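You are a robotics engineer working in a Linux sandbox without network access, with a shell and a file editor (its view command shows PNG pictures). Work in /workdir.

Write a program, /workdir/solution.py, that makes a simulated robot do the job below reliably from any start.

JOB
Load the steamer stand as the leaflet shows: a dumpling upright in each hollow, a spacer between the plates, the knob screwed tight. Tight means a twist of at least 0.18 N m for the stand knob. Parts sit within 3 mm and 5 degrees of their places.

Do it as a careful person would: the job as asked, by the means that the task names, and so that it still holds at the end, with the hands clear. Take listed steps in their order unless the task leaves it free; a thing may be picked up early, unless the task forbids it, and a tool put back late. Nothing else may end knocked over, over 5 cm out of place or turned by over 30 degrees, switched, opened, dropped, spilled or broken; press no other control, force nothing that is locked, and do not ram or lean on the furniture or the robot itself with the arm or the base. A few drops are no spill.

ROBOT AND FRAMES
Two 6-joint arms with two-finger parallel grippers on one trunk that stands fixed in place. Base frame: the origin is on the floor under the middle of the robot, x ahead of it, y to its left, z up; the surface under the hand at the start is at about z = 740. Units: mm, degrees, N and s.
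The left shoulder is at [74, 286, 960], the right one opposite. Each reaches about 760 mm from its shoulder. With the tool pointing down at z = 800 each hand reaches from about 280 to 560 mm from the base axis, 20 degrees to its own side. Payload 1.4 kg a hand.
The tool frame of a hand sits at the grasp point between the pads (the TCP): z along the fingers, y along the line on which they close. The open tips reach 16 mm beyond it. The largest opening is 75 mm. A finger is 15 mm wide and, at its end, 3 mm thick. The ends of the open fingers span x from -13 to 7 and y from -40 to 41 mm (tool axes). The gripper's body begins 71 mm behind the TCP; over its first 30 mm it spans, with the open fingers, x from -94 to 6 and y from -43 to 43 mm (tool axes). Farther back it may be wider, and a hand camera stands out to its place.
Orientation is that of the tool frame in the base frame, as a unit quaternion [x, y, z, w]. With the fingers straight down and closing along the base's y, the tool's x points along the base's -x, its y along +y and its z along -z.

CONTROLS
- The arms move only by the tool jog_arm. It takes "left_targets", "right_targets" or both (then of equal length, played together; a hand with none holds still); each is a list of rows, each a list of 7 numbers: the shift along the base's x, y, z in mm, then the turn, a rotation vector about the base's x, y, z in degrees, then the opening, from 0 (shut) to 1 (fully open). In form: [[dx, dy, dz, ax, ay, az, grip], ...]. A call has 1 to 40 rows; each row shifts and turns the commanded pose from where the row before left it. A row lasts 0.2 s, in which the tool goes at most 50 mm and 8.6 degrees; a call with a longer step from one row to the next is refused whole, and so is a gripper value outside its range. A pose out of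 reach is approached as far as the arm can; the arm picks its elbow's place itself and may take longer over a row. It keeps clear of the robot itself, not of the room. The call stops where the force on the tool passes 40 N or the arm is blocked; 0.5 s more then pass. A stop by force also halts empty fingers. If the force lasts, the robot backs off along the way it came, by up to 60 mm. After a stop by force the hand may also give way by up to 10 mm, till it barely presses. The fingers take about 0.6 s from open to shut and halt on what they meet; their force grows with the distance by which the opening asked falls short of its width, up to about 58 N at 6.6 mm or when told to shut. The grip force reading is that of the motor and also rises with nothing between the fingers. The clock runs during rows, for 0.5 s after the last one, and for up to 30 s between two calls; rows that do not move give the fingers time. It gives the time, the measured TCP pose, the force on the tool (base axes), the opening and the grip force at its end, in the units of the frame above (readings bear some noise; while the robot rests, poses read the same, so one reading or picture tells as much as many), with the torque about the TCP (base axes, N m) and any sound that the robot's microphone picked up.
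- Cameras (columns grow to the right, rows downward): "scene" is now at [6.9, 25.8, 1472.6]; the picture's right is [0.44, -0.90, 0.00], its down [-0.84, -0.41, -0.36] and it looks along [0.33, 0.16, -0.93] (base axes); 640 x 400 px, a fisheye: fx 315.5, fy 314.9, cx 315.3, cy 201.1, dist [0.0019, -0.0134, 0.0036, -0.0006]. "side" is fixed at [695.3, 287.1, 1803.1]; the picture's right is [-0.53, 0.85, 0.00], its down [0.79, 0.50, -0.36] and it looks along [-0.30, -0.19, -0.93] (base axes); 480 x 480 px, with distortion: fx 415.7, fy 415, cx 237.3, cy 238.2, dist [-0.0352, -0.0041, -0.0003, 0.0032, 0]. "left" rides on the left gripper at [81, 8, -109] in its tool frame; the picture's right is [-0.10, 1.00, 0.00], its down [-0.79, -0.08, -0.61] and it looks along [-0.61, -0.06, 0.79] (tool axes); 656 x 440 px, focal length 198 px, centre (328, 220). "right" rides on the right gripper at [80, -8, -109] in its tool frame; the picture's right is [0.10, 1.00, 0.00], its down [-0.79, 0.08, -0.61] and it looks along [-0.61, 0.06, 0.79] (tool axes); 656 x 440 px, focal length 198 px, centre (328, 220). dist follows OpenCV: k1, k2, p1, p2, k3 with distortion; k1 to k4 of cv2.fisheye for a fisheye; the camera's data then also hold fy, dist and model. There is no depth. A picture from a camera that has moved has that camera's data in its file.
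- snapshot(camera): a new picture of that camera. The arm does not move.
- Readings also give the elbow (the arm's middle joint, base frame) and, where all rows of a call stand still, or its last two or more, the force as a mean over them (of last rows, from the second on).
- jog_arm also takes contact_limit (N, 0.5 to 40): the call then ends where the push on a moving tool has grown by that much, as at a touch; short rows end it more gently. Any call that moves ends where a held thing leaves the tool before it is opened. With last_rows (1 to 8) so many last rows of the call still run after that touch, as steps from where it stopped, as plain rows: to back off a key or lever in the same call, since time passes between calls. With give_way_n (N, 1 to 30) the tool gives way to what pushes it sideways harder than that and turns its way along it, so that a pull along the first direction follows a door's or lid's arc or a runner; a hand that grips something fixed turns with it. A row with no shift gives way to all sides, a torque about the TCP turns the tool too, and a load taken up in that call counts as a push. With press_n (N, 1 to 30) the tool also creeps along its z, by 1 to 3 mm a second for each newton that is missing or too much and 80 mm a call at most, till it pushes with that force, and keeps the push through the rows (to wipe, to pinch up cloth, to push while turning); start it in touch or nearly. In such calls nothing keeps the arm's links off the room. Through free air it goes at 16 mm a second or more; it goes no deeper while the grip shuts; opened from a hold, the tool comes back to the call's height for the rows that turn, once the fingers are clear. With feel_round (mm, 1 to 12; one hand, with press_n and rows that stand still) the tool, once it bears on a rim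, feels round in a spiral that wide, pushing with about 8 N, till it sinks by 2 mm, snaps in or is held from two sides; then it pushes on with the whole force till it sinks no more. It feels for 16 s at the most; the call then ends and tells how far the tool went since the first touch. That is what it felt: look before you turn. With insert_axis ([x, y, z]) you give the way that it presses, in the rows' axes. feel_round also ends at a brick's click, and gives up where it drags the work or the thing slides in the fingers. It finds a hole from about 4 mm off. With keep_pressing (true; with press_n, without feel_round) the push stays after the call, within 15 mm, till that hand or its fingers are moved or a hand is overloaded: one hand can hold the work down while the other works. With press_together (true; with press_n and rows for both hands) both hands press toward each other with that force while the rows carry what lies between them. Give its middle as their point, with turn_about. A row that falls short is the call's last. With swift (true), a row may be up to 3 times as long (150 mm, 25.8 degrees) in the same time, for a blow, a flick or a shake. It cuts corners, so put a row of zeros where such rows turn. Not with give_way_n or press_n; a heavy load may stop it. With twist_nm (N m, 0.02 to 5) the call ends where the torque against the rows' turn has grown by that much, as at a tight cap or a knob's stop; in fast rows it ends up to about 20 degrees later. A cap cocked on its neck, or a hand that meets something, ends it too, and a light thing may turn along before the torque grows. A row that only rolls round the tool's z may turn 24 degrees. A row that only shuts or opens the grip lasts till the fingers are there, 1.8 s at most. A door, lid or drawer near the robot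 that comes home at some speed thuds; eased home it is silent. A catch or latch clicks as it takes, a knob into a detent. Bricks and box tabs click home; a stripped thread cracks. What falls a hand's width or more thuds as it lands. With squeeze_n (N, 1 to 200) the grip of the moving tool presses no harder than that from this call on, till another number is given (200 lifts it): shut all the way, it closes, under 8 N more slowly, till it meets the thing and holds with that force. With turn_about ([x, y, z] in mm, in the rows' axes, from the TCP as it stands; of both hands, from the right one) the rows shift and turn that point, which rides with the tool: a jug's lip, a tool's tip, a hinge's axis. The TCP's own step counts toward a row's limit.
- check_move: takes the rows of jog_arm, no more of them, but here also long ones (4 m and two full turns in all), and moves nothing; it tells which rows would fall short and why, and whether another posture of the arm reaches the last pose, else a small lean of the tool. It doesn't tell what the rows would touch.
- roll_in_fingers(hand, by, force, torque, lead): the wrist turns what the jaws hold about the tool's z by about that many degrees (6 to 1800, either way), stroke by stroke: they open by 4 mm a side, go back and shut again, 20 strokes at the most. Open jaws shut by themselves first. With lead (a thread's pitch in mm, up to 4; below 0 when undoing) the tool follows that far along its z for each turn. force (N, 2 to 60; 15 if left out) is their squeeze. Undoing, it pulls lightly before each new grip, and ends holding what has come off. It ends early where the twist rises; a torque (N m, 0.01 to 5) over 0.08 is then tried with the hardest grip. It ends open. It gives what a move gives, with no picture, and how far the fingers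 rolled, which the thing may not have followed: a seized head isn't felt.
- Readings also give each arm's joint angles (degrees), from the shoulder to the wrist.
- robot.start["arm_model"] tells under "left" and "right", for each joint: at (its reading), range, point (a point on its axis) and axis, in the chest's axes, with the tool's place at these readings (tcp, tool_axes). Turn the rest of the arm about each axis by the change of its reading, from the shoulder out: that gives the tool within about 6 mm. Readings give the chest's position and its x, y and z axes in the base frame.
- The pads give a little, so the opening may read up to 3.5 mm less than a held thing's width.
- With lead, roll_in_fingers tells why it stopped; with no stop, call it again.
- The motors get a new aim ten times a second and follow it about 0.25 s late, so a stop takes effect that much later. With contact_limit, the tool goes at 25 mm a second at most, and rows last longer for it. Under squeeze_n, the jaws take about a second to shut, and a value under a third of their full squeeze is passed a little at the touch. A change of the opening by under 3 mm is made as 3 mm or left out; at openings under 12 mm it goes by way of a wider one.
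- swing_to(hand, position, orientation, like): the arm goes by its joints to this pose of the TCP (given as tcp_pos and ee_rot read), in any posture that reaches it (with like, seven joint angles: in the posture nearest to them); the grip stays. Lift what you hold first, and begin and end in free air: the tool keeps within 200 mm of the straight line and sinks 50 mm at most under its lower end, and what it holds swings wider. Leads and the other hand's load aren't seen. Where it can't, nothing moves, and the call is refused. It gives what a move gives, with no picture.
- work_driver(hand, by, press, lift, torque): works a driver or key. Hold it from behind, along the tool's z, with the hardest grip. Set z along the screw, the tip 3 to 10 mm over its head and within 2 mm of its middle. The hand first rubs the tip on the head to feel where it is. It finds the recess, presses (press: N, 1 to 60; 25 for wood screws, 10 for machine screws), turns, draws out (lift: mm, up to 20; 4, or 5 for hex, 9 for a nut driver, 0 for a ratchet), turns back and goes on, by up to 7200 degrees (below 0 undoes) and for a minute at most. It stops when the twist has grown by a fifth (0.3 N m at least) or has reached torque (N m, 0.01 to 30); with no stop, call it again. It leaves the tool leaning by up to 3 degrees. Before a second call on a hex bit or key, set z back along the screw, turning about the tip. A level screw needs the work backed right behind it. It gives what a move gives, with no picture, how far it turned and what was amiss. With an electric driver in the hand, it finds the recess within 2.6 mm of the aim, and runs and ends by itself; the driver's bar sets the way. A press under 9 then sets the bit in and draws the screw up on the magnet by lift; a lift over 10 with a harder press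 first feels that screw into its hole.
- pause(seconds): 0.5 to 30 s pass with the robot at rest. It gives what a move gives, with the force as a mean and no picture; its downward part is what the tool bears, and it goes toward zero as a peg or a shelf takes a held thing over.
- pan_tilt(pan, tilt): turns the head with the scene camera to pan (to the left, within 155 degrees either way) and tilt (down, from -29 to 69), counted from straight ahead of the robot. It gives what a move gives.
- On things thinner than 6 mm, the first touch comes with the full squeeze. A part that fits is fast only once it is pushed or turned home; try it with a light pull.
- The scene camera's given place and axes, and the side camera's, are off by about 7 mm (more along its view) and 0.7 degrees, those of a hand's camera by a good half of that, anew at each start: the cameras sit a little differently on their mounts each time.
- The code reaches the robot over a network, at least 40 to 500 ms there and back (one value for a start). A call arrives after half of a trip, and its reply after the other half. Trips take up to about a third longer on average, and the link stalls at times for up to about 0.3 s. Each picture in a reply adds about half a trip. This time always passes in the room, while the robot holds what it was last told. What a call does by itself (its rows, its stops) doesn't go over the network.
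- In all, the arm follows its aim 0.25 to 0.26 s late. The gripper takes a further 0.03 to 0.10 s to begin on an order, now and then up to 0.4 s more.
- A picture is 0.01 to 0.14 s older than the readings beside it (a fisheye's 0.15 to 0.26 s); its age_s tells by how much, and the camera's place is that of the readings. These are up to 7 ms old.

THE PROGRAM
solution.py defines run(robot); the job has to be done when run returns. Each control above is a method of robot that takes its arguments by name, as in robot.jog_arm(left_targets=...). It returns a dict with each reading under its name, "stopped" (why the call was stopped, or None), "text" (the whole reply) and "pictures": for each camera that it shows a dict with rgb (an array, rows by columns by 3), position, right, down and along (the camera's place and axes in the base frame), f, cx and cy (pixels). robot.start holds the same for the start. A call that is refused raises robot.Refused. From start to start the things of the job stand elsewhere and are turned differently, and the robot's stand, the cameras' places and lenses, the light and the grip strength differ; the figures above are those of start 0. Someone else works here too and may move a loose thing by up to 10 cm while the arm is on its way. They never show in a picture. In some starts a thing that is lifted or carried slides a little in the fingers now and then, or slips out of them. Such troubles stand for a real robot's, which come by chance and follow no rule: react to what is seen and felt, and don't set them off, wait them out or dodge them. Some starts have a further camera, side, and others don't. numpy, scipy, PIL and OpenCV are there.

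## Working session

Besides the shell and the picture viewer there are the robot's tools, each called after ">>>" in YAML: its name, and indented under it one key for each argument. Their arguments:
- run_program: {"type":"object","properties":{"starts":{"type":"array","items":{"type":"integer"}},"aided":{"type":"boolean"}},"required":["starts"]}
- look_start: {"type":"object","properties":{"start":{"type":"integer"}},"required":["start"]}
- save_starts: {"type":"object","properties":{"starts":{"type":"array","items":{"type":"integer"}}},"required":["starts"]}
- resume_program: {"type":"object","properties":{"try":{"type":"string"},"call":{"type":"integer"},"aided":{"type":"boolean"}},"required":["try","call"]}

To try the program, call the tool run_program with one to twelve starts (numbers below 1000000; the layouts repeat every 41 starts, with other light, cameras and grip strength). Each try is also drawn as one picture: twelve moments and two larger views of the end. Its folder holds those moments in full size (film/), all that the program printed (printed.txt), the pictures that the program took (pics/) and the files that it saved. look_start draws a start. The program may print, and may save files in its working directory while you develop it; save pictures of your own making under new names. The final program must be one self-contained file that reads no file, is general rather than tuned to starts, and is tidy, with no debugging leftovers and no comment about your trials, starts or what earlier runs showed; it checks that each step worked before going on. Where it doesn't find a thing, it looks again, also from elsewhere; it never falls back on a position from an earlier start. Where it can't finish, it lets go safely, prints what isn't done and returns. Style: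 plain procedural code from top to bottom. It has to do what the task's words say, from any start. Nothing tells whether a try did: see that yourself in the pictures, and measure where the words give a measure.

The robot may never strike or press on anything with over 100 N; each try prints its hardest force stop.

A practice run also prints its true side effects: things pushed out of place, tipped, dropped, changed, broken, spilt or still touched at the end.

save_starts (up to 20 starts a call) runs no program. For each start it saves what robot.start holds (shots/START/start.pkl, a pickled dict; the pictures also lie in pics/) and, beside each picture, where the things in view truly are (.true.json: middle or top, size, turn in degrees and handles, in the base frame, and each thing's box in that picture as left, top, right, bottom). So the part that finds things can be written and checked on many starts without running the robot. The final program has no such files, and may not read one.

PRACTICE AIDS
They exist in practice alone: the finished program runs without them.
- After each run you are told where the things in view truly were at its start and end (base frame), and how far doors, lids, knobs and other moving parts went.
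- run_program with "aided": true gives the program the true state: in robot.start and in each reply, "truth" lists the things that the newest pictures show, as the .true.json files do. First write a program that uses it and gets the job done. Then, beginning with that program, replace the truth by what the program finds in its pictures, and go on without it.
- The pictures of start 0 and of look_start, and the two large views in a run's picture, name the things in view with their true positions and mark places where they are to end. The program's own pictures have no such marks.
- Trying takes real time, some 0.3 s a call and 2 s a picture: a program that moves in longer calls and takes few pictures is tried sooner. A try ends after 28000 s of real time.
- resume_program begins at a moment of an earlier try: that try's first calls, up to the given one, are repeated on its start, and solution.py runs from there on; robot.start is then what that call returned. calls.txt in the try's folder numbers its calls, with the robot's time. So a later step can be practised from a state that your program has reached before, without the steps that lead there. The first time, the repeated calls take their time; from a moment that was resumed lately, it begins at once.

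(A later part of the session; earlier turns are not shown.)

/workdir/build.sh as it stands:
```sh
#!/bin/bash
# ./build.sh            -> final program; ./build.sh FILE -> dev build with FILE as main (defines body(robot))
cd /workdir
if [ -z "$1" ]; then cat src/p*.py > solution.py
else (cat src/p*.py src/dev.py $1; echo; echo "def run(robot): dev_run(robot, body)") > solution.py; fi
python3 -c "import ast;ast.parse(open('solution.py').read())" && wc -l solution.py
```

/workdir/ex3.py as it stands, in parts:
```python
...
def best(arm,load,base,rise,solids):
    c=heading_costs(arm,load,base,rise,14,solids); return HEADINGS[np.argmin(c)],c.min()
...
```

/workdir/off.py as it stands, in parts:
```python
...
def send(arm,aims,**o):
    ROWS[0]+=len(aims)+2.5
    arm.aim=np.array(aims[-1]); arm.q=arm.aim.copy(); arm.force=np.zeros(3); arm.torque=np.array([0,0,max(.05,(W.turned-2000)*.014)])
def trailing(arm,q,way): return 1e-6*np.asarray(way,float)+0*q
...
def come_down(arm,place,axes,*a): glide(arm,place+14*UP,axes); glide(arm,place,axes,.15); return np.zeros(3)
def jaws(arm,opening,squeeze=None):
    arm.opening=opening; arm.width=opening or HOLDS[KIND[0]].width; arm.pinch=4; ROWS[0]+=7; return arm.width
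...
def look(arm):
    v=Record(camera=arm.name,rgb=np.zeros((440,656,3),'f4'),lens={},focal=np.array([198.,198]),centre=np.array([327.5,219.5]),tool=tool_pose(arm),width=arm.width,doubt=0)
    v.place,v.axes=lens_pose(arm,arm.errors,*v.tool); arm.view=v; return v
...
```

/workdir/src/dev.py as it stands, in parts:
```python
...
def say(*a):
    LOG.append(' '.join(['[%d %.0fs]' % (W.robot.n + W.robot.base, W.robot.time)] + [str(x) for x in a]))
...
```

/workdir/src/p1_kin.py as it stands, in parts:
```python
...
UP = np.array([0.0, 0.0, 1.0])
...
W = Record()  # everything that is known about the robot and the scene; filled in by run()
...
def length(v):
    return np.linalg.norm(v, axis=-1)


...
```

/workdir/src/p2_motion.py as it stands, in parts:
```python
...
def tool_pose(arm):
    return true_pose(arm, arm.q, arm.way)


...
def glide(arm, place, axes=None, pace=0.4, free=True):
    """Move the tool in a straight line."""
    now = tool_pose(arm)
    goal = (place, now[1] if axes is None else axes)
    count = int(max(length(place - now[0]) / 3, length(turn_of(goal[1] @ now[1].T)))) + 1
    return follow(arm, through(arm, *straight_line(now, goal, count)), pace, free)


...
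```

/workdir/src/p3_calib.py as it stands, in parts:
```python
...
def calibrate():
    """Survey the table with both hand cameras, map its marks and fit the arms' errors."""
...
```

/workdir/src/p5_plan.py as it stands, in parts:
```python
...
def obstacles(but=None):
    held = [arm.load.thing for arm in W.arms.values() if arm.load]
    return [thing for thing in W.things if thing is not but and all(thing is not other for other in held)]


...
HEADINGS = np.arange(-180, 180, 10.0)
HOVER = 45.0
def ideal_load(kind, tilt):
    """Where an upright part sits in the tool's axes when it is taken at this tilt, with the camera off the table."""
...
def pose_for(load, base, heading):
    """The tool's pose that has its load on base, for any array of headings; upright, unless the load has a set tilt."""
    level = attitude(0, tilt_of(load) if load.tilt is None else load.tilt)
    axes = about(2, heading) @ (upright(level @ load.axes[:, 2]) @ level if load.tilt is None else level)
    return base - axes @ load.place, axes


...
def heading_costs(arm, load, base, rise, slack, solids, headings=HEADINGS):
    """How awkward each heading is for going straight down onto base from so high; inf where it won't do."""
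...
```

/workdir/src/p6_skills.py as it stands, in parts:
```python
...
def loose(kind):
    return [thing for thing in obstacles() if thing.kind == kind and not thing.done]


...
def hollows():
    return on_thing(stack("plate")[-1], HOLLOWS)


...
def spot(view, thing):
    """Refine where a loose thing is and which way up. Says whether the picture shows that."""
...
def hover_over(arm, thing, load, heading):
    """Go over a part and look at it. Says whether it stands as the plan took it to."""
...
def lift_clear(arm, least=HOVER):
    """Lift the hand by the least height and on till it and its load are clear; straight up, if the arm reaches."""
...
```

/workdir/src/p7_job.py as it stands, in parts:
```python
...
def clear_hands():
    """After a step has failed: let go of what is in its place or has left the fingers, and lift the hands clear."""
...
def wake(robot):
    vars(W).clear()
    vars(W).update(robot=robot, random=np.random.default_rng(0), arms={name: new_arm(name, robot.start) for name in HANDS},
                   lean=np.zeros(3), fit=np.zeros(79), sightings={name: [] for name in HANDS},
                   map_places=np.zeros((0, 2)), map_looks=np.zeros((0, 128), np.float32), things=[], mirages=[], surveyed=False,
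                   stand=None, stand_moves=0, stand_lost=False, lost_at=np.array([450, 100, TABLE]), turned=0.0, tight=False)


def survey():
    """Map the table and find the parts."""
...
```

```bash
cd /workdir
cat > ex9.py <<'E'
def raw(arm,opening,rows=1,sq=None):
    arm.opening=opening; o={} if sq in (None,arm.squeeze) else {'squeeze_n':sq}; arm.squeeze=sq or arm.squeeze
    try: send(arm,[arm.aim]*rows,**o); return ''
    except Trouble: return '!'
def shut(arm,v):
    s=''
    if v=='step':
        send(arm,[np.clip(arm.q+trailing(arm,arm.q,0),arm.low+.3,arm.high-.3)])
        for w in (41,37.6,34.5,31.4): s+=raw(arm,w,1,200)
        arm.shut=True; return s
    jaws(arm,0,3); w=arm.width
    if v=='ask': s+=raw(arm,w-.4,2)
    if v=='sq2': s+=raw(arm,0,2,1.8)
    if v=='ask200': s+=raw(arm,w-.4,2,200)
    return s+('(%.1f)'%w if abs(w-arm.width)>.6 else '')
VARIANTS=['step','ask','sq2','ask200']
def body(robot):
    wake(robot); calibrate(); survey(); rng=np.random.default_rng(int(abs(W.stand.place[0])*100)); k=rng.integers(6)
    for n,d in enumerate(sorted(loose('dumpling'),key=lambda d:length(d.place-W.arms['right'].foot))):
        v=VARIANTS[(n+k)%4]; best=(np.inf,)
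        for arm in sorted(W.arms.values(),key=lambda a:length(a.foot-d.place)):
            for tilt in ([0,12,24,35,45] if n<7 else [24,35,12]):
                load=ideal_load('dumpling',tilt); c=heading_costs(arm,load,d.place,HOVER,12,obstacles(d))
                if c.min()<12 and not np.isfinite(best[0]): best=c.min(),arm,load,HEADINGS[np.argmin(c)],tilt
        if not np.isfinite(best[0]): continue
        _,arm,load,h,tilt=best; out=[]
        try:
            hover_over(arm,d,load,h); p,a=pose_for(load,d.place,h); come_down(arm,p,a,(2.5,2.2),load.place)
            for i in range(12):
                s=shut(arm,v); w,f=arm.width,arm.pinch; t='%.1f/%.1f%s'%(w,f,s); out.append(t)
                if w>26:
                    now=tool_pose(arm)[0]; glide(arm,now+25*UP,a,.5); w2=arm.width; glide(arm,now+.5*UP,a,.3)
                    if abs(arm.width-w)>.6 or abs(w2-w)>.6 or abs(arm.pinch-f)>1.5: out[-1]+='>%.1f>%.1f/%.1f'%(w2,arm.width,arm.pinch)
                bad=arm.width<26
                jaws(arm,50)
                if bad: break
                if i%4==3 and i<11: lift_clear(arm); spot(look(arm),d); p,a=pose_for(load,d.place,h); come_down(arm,p,a,(2.5,2.2),load.place)
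                else: glide(arm,p+(-1)**i*rng.uniform(0,2.0)*a[:,1]+rng.uniform(-1,1.5)*UP,a,.3)
            lift_clear(arm)
        except Trouble as e:
            out.append('TROUBLE %.1f/%.1f %s'%(arm.width,arm.pinch,str(e)[-80:-45]))
            with suppress(Trouble): clear_hands()
        say('G',v,arm.name[0],tilt,' '.join(out))
E
./build.sh ex9.py
```

```text
2335 solution.py
```

>>> run_program:
  starts: [10,16,7]
  aided: true

```text
start 10: the program ran to its end; ended at 1831 s after 1173 calls; force stops 0; side effects: steam dumpling broken; steam dumpling broken; steam dumpling broken; steam dumpling broken; picture: runs/030_start10/film.png
truly, at the start (base frame, mm): steamer stand middle [456.0, 175.0, 824.0], turned -109.0 degrees; steamer plate middle [296.0, 365.0, 754.0], turned -90.0 degrees; rice dumpling middle [230.0, 17.0, 764.0], turned -91.0 degrees; rice dumpling middle [229.0, -51.0, 764.0], turned -54.0 degrees; rice dumpling middle [228.0, -119.0, 764.0], turned -17.0 degrees; rice dumpling middle [227.0, -187.0, 764.0], turned 20.0 degrees; brass spacer middle [465.0, 1.0, 752.0], turned -50.0 degrees; steamer plate middle [365.0, 614.0, 754.0], turned -69.0 degrees; rice dumpling middle [298.0, 16.0, 764.0], turned -54.0 degrees; rice dumpling middle [297.0, -52.0, 764.0], turned -17.0 degrees; rice dumpling middle [296.0, -120.0, 764.0], turned 20.0 degrees; rice dumpling middle [295.0, -188.0, 764.0], turned 57.0 degrees; brass spacer middle [612.0, -39.0, 752.0], turned -69.0 degrees; steamer plate middle [468.0, 465.0, 754.0], turned -50.0 degrees; rice dumpling middle [366.0, 15.0, 764.0], turned -17.0 degrees; rice dumpling middle [365.0, -53.0, 764.0], turned 20.0 degrees
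truly, at the end (base frame, mm): steamer stand middle [456.0, 175.0, 824.0], turned -109.0 degrees; steamer plate middle [296.0, 365.0, 754.0], turned -90.0 degrees; rice dumpling middle [229.0, 21.0, 764.0], turned -86.0 degrees; rice dumpling middle [229.0, -51.0, 764.0], turned -54.0 degrees; rice dumpling middle [219.0, -130.0, 764.0], turned -19.0 degrees; rice dumpling middle [226.0, -183.0, 764.0], turned 23.0 degrees; brass spacer middle [465.0, 1.0, 752.0], turned -50.0 degrees; steamer plate middle [365.0, 614.0, 754.0], turned -69.0 degrees; rice dumpling middle [298.0, 37.0, 764.0], turned -60.0 degrees; rice dumpling middle [296.0, -50.0, 764.0], turned -23.0 degrees; rice dumpling middle [294.0, -116.0, 764.0], turned 17.0 degrees; rice dumpling middle [295.0, -187.0, 764.0], turned 62.0 degrees; brass spacer middle [612.0, -39.0, 752.0], turned -69.0 degrees; steamer plate middle [468.0, 465.0, 754.0], turned -50.0 degrees; rice dumpling middle [364.0, 27.0, 764.0], turned -25.0 degrees; rice dumpling middle [369.0, -48.0, 764.0], turned 21.0 degrees
real 833 cpu 45

start 16: the program ran to its end; ended at 2096 s after 1380 calls; force stops 0; side effects: steam dumpling broken; steam dumpling broken; steam dumpling broken; steam dumpling broken; picture: runs/030_start16/film.png
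truly, at the start (base frame, mm): steamer stand middle [528.0, 138.0, 824.0], turned -106.0 degrees; steamer plate middle [396.0, 315.0, 754.0], turned -90.0 degrees; rice dumpling middle [342.0, -45.0, 764.0], turned -89.0 degrees; rice dumpling middle [343.0, -113.0, 764.0], turned -52.0 degrees; rice dumpling middle [344.0, -181.0, 764.0], turned -15.0 degrees; rice dumpling middle [344.0, -249.0, 764.0], turned 22.0 degrees; brass spacer middle [659.0, -41.0, 752.0], turned -108.0 degrees; steamer plate middle [438.0, 572.0, 754.0], turned -52.0 degrees; rice dumpling middle [410.0, -45.0, 764.0], turned -52.0 degrees; rice dumpling middle [411.0, -113.0, 764.0], turned -15.0 degrees; rice dumpling middle [412.0, -181.0, 764.0], turned 22.0 degrees; rice dumpling middle [412.0, -249.0, 764.0], turned 59.0 degrees; brass spacer middle [572.0, -119.0, 752.0], turned -66.0 degrees; steamer plate middle [587.0, 385.0, 754.0], turned -50.0 degrees; rice dumpling middle [478.0, -44.0, 764.0], turned -15.0 degrees; rice dumpling middle [479.0, -112.0, 764.0], turned 22.0 degrees
truly, at the end (base frame, mm): steamer stand middle [528.0, 138.0, 824.0], turned -106.0 degrees; steamer plate middle [396.0, 315.0, 754.0], turned -90.0 degrees; rice dumpling middle [343.0, -40.0, 764.0], turned -88.0 degrees; rice dumpling middle [341.0, -113.0, 764.0], turned -45.0 degrees; rice dumpling middle [336.0, -183.0, 764.0], turned -22.0 degrees; rice dumpling middle [353.0, -239.0, 764.0], turned 19.0 degrees; brass spacer middle [659.0, -41.0, 752.0], turned -108.0 degrees; steamer plate middle [438.0, 572.0, 754.0], turned -52.0 degrees; rice dumpling middle [405.0, -57.0, 764.0], turned -50.0 degrees; rice dumpling middle [399.0, -112.0, 764.0], turned -6.0 degrees; rice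 dumpling middle [404.0, -179.0, 764.0], turned 29.0 degrees; rice dumpling middle [407.0, -241.0, 764.0], turned 49.0 degrees; brass spacer middle [572.0, -119.0, 752.0], turned -66.0 degrees; steamer plate middle [587.0, 385.0, 754.0], turned -50.0 degrees; rice dumpling middle [468.0, -51.0, 764.0], turned -7.0 degrees; rice dumpling middle [482.0, -113.0, 764.0], turned 13.0 degrees
real 976 cpu 47

start 7: the program ran to its end; ended at 1745 s after 1343 calls; force stops 0; side effects: steam dumpling broken; steam dumpling broken; picture: runs/030_start7/film.png
truly, at the start (base frame, mm): steamer stand middle [486.0, 96.0, 824.0], turned -76.0 degrees; steamer plate middle [383.0, 283.0, 754.0], turned -83.0 degrees; rice dumpling middle [305.0, -74.0, 764.0], turned -93.0 degrees; rice dumpling middle [301.0, -142.0, 764.0], turned -56.0 degrees; rice dumpling middle [298.0, -210.0, 764.0], turned -19.0 degrees; rice dumpling middle [294.0, -278.0, 764.0], turned 18.0 degrees; brass spacer middle [608.0, 63.0, 752.0], turned -111.0 degrees; steamer plate middle [393.0, 538.0, 754.0], turned -87.0 degrees; rice dumpling middle [373.0, -78.0, 764.0], turned -56.0 degrees; rice dumpling middle [369.0, -146.0, 764.0], turned -19.0 degrees; rice dumpling middle [366.0, -214.0, 764.0], turned 18.0 degrees; rice dumpling middle [362.0, -282.0, 764.0], turned 55.0 degrees; brass spacer middle [618.0, -61.0, 752.0], turned -89.0 degrees; steamer plate middle [518.0, 415.0, 754.0], turned -50.0 degrees; rice dumpling middle [441.0, -82.0, 764.0], turned -19.0 degrees; rice dumpling middle [437.0, -149.0, 764.0], turned 18.0 degrees
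truly, at the end (base frame, mm): steamer stand middle [486.0, 96.0, 824.0], turned -76.0 degrees; steamer plate middle [383.0, 283.0, 754.0], turned -83.0 degrees; rice dumpling middle [305.0, -72.0, 764.0], turned -96.0 degrees; rice dumpling middle [301.0, -141.0, 764.0], turned -55.0 degrees; rice dumpling middle [299.0, -209.0, 764.0], turned -18.0 degrees; rice dumpling middle [291.0, -275.0, 764.0], turned 17.0 degrees; brass spacer middle [608.0, 63.0, 752.0], turned -111.0 degrees; steamer plate middle [393.0, 538.0, 754.0], turned -87.0 degrees; rice dumpling middle [351.0, -98.0, 764.0], turned -57.0 degrees; rice dumpling middle [361.0, -146.0, 764.0], turned -20.0 degrees; rice dumpling middle [362.0, -207.0, 764.0], turned 21.0 degrees; rice dumpling middle [357.0, -280.0, 764.0], turned 60.0 degrees; brass spacer middle [618.0, -61.0, 752.0], turned -89.0 degrees; steamer plate middle [518.0, 415.0, 754.0], turned -50.0 degrees; rice dumpling middle [438.0, -83.0, 764.0], turned -19.0 degrees; rice dumpling middle [441.0, -148.0, 764.0], turned 15.0 degrees
real 865 cpu 45
```

```bash
cd /workdir; cat ex9.py; grep -h " G " runs/030_start{10,16,7}/log.txt | head -150
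```

```text
def raw(arm,opening,rows=1,sq=None):
    arm.opening=opening; o={} if sq in (None,arm.squeeze) else {'squeeze_n':sq}; arm.squeeze=sq or arm.squeeze
    try: send(arm,[arm.aim]*rows,**o); return ''
    except Trouble: return '!'
def shut(arm,v):
    s=''
    if v=='step':
        send(arm,[np.clip(arm.q+trailing(arm,arm.q,0),arm.low+.3,arm.high-.3)])
        for w in (41,37.6,34.5,31.4): s+=raw(arm,w,1,200)
        arm.shut=True; return s
    jaws(arm,0,3); w=arm.width
    if v=='ask': s+=raw(arm,w-.4,2)
    if v=='sq2': s+=raw(arm,0,2,1.8)
    if v=='ask200': s+=raw(arm,w-.4,2,200)
    return s+('(%.1f)'%w if abs(w-arm.width)>.6 else '')
VARIANTS=['step','ask','sq2','ask200']
def body(robot):
    wake(robot); calibrate(); survey(); rng=np.random.default_rng(int(abs(W.stand.place[0])*100)); k=rng.integers(6)
    for n,d in enumerate(sorted(loose('dumpling'),key=lambda d:length(d.place-W.arms['right'].foot))):
        v=VARIANTS[(n+k)%4]; best=(np.inf,)
        for arm in sorted(W.arms.values(),key=lambda a:length(a.foot-d.place)):
            for tilt in ([0,12,24,35,45] if n<7 else [24,35,12]):
                load=ideal_load('dumpling',tilt); c=heading_costs(arm,load,d.place,HOVER,12,obstacles(d))
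                if c.min()<12 and not np.isfinite(best[0]): best=c.min(),arm,load,HEADINGS[np.argmin(c)],tilt
        if not np.isfinite(best[0]): continue
        _,arm,load,h,tilt=best; out=[]
        try:
            hover_over(arm,d,load,h); p,a=pose_for(load,d.place,h); come_down(arm,p,a,(2.5,2.2),load.place)
            for i in range(12):
                s=shut(arm,v); w,f=arm.width,arm.pinch; t='%.1f/%.1f%s'%(w,f,s); out.append(t)
                if w>26:
                    now=tool_pose(arm)[0]; glide(arm,now+25*UP,a,.5); w2=arm.width; glide(arm,now+.5*UP,a,.3)
                    if abs(arm.width-w)>.6 or abs(w2-w)>.6 or abs(arm.pinch-f)>1.5: out[-1]+='>%.1f>%.1f/%.1f'%(w2,arm.width,arm.pinch)
                bad=arm.width<26
                jaws(arm,50)
                if bad: break
                if i%4==3 and i<11: lift_clear(arm); spot(look(arm),d); p,a=pose_for(load,d.place,h); come_down(arm,p,a,(2.5,2.2),load.place)
                else: glide(arm,p+(-1)**i*rng.uniform(0,2.0)*a[:,1]+rng.uniform(-1,1.5)*UP,a,.3)
            lift_clear(arm)
        except Trouble as e:
            out.append('TROUBLE %.1f/%.1f %s'%(arm.width,arm.pinch,str(e)[-80:-45]))
            with suppress(Trouble): clear_hands()
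        say('G',v,arm.name[0],tilt,' '.join(out))
[164 310s] G ask200 r 0 30.8/3.9 30.8/3.9 30.8/4.4 31.6/2.6 31.3/2.6 31.1/3.4 31.6/3.0 30.5/3.5 29.7/5.4 31.6/2.9 31.3/3.0 29.7/5.5
[297 496s] G step r 0 31.3/3.6!! 31.1/0.1! 31.3/0.9 31.3/0.5 31.3/0.3 31.3/0.2 31.3/0.0 31.3/0.1 31.3/0.0 31.3/0.1 31.3/0.1 31.3/0.0
[339 558s] G ask r 0 31.1/3.5 30.8/3.7 31.6/3.1 31.3/2.9 TROUBLE 30.8/0.3  hand): the held thing left the too
[460 741s] G sq2 r 0 31.3/4.4 31.6/4.1 31.6/3.7 31.9/3.8>30.0>29.7/5.5 30.8/4.0 31.6/3.0 32.1/2.6 31.9/3.2 30.8/3.6 31.6/3.4 30.5/4.2 31.3/2.8
[501 802s] G ask200 r 0 31.3/3.9 31.3/4.0 31.9/2.7 30.8/4.5 TROUBLE 30.0/5.2  hand): the held thing left the too
[634 993s] G step r 0 30.8/3.2!! 29.2/5.7!>31.1>30.8/3.2 29.2/5.9>31.6>31.6/0.0 29.4/1.9>32.4>32.4/0.2 31.6/0.5 31.6/0.7 31.1/0.1 31.3/0.5 31.3/0.8 31.3/0.2 31.6/0.9 31.6/0.3
[696 1090s] G ask r 0 32.1/2.8 31.1/4.0 31.9/2.9 30.8/3.2 30.5/3.4 30.5/3.5 TROUBLE 30.5/0.1  hand): the held thing left the too
[701 1100s] G sq2 r 24 TROUBLE 50.5/0.1 
[794 1252s] G ask200 l 24 31.9/3.1 31.3/4.4 31.6/4.1 33.2/2.4 31.6/4.1 31.6/3.5 31.6/4.0 31.9/4.3 31.3/3.8 TROUBLE 30.8/4.4  hand): the held thing left the too
[928 1448s] G step r 24 30.2/3.7 30.2/3.7 30.0/4.3 30.8/3.3 29.4/5.6>31.3>31.3/2.6 30.0/3.8 30.8/3.6! 29.4/5.1>31.3>31.3/2.6 30.0/3.3 30.8/3.4 28.9/6.1>31.6>31.6/0.0 31.6/0.1
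[1052 1646s] G ask l 24 30.8/3.6 31.6/3.4 31.3/2.5 29.7/4.2 32.4/2.3 29.7/4.9 30.8/4.1 30.5/3.7 28.9/5.6 30.8/3.9 30.5/3.0 30.5/3.5
[1173 1831s] G sq2 l 24 32.1/2.8 32.1/3.9 32.1/3.5 31.3/4.2 31.6/4.2 32.1/3.3>30.5>30.5/5.4 32.1/3.0 31.3/4.4>28.6>28.9/5.8 30.5/3.1 28.9/5.3 30.5/2.6 28.9/4.5
[166 309s] G sq2 r 0 30.9/3.3 30.9/4.2 31.6/2.4 30.6/4.2 31.6/4.2 31.3/3.6 32.0/2.4 30.9/4.0 30.9/4.5 30.9/4.6 30.9/3.8 30.9/4.1
[287 491s] G ask200 r 0 31.6/2.7 31.3/3.7 31.3/3.9 30.9/3.1 31.6/2.9 30.3/3.5 29.6/5.0 27.9/6.8 27.5/6.9 30.3/2.5 28.9/3.8 28.6/5.8
[420 675s] G step r 0 30.6/5.0 30.9/4.5! 30.6/5.1! 30.9/4.5 30.9/4.4!! 32.0/0.1! 32.0/0.1 32.0/0.0 32.0/0.1 32.0/0.0 32.0/0.1 32.0/0.0
[541 859s] G ask r 0 30.9/4.0 32.0/3.0 32.0/3.2 31.6/3.2 30.6/3.9 31.3/3.3 30.9/2.9 31.6/2.6 31.3/2.7 29.6/5.2 31.3/3.3 30.9/2.9
[662 1044s] G sq2 r 0 31.6/3.3 31.6/3.6 30.9/5.1 30.9/4.5 30.9/4.1 31.6/3.6 30.9/3.9 30.6/3.9 30.6/4.2 29.9/5.2 29.6/5.3 29.6/4.6
[783 1227s] G ask200 r 0 31.6/3.6 30.9/4.4 32.0/4.1 32.0/3.8 30.9/4.5 32.0/3.5 31.3/4.4 32.0/3.0 31.3/4.5 32.0/3.4 31.3/4.6 32.0/3.5
[918 1417s] G step r 0 30.3/5.9! 29.2/6.7!>32.3>30.9/2.4 30.6/3.9! 30.6/4.1! 30.9/3.6!! 31.3/0.3! 31.3/0.3 31.3/0.2 31.3/0.2 31.3/0.1 31.3/0.1 31.6/0.0
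[941 1451s] G ask r 24 31.3/3.6 32.0/2.7 TROUBLE 29.2/0.0  hand): the held thing left the too
[1062 1633s] G sq2 r 24 31.6/3.7 32.3/3.5 32.3/3.4 31.3/4.4 31.6/3.5 33.0/2.5 31.3/5.1 31.6/4.6 31.6/4.3 33.0/2.5 32.0/3.5 30.9/4.4
[1124 1727s] G ask200 r 24 31.3/3.8 31.3/3.7 31.3/3.4 31.6/3.8 31.6/3.0 31.3/4.0 TROUBLE 30.3/4.7  hand): the held thing left the too
[1257 1912s] G step r 24 28.9/6.7>30.9>31.3/1.1 30.3/3.7 29.9/4.3 29.6/4.1>31.3>31.3/0.0 31.3/0.0 31.3/0.1 31.3/0.0 31.3/0.1 31.3/0.1 31.3/0.1 31.3/0.0 31.3/0.1
[1380 2096s] G ask r 24 31.3/4.4 31.3/3.9 31.3/3.7 32.0/2.9 30.9/4.1 30.6/4.1 31.3/3.0 32.0/2.4 31.6/3.2 29.6/4.5 31.3/3.0 30.9/2.7
[164 266s] G ask r 0 31.4/4.6 32.0/2.9 32.0/3.8 31.0/4.5 32.0/2.9 31.4/4.3 31.4/4.2 31.4/3.9 31.4/4.3 31.7/3.7 33.0/2.4 31.4/4.5
[285 421s] G sq2 r 0 31.0/3.6 31.0/3.3 31.0/4.0 31.7/3.3 30.7/4.1 30.7/4.5 30.4/4.4 31.4/3.0 31.0/2.9 31.0/3.8 30.7/3.8 30.7/4.2
[406 575s] G ask200 r 0 31.0/4.3 31.7/3.3 31.0/4.3 31.4/4.4 31.4/3.7 32.0/3.2 32.0/3.4 31.0/4.2 32.0/2.9 31.4/4.7 31.4/4.3 32.0/3.4
[539 731s] G step r 0 31.0/3.8! 31.0/4.2! 31.0/3.9! 31.4/0.1 31.4/0.0 31.4/0.0 31.4/0.0 31.4/0.1 31.4/0.1 31.4/0.0 31.4/0.1 31.4/0.0
[660 887s] G ask r 0 31.0/3.4 30.7/3.5 30.7/3.5 30.4/3.5 32.0/2.5 29.4/5.7 29.7/4.2 30.7/4.0 30.4/4.1 29.7/4.9 31.7/2.3 32.3/2.4
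[781 1047s] G sq2 r 0 28.7/6.2 26.7/5.8 28.4/3.5 28.1/3.4 28.1/3.1 27.7/3.8 27.7/3.8 27.7/4.5 27.7/3.5 27.4/4.0 28.4/3.5 28.1/3.6
[904 1209s] G ask200 r 0 31.4/4.4 32.0/3.4 31.4/4.6 32.0/3.5 32.0/3.8 31.7/3.6 31.0/4.5 32.0/3.4 31.4/4.8 32.0/4.4 32.0/4.0 31.4/3.9
[1037 1361s] G step r 24 31.4/4.1! 31.4/4.2! 31.4/4.0!! 31.4/3.9!! 31.4/4.1! 31.4/3.7!! 31.4/3.1!! 31.0/4.0!! 31.0/4.4!! 31.0/3.8!! 31.4/3.8!! 31.0/3.6!!
[1158 1514s] G ask r 24 31.4/3.8 31.4/4.2 31.4/3.7 32.0/3.3 31.7/3.0 31.4/3.7 31.4/3.6 32.0/3.2 31.7/3.1 31.7/3.5 30.7/4.1 30.7/3.8
[1163 1522s] G sq2 r 24 TROUBLE 49.5/0.1 
[1284 1678s] G ask200 r 24 33.3/2.4 31.4/3.7 32.3/3.1 32.0/3.6 31.4/4.4 31.4/4.1 32.3/3.7 32.0/3.7 31.4/5.4 32.0/3.3 32.0/3.8 31.4/4.3
[1343 1745s] G step r 24 31.4/4.4!! 31.4/3.8!! 31.4/3.8!! 31.7/3.7!! 31.7/4.3!! TROUBLE 31.7/4.3  hand): the held thing left the too
```

```bash
cd /workdir; wc -l src/*.py
```

```text
    93 src/dev.py
   227 src/p1_kin.py
   193 src/p2_motion.py
   305 src/p3_calib.py
   364 src/p4_things.py
   223 src/p5_plan.py
   399 src/p6_skills.py
   486 src/p7_job.py
  2290 total
```

```bash
cd /workdir; cat lg.py; python3 lg.py 030_start10 330 340 | cut -c1-220; python3 lg.py 030_start10 494 502 | cut -c1-220;  python3 lg.py 030_start10 690 697 | cut -c1-220
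```

```text
"""lg.py RUN A B : log lines between two calls"""
import sys,glob,re
for l in open(sorted(glob.glob(f'/workdir/runs/{sys.argv[1]}*'))[0]+'/log.txt'):
    m=re.match(r'\[(\d+) ',l)
    if m and int(sys.argv[2])<=int(m[1])<=int(sys.argv[3]) and (len(sys.argv)<5 or re.search(sys.argv[4],l)): print(re.sub(r'\s+',' ',l).replace('[ ','[')[:170])
[336 554s] PRINT [336] stopped in row 1 (right hand): the held thing left the tool; the commanded pose is now the measured one 
[339 558s] G ask r 0 31.1/3.5 30.8/3.7 31.6/3.1 31.3/2.9 TROUBLE 30.8/0.3 hand): the held thing left the too 
[498 799s] PRINT [498] stopped in row 4 (right hand): the held thing left the tool; the commanded pose is now the measured one 
[501 802s] G ask200 r 0 31.3/3.9 31.3/4.0 31.9/2.7 30.8/4.5 TROUBLE 30.0/5.2 hand): the held thing left the too 
[693 1086s] PRINT [693] stopped in row 4 (right hand): the held thing left the tool; the commanded pose is now the measured one 
[696 1090s] G ask r 0 32.1/2.8 31.1/4.0 31.9/2.9 30.8/3.2 30.5/3.4 30.5/3.5 TROUBLE 30.5/0.1 hand): the held thing left the too 
```

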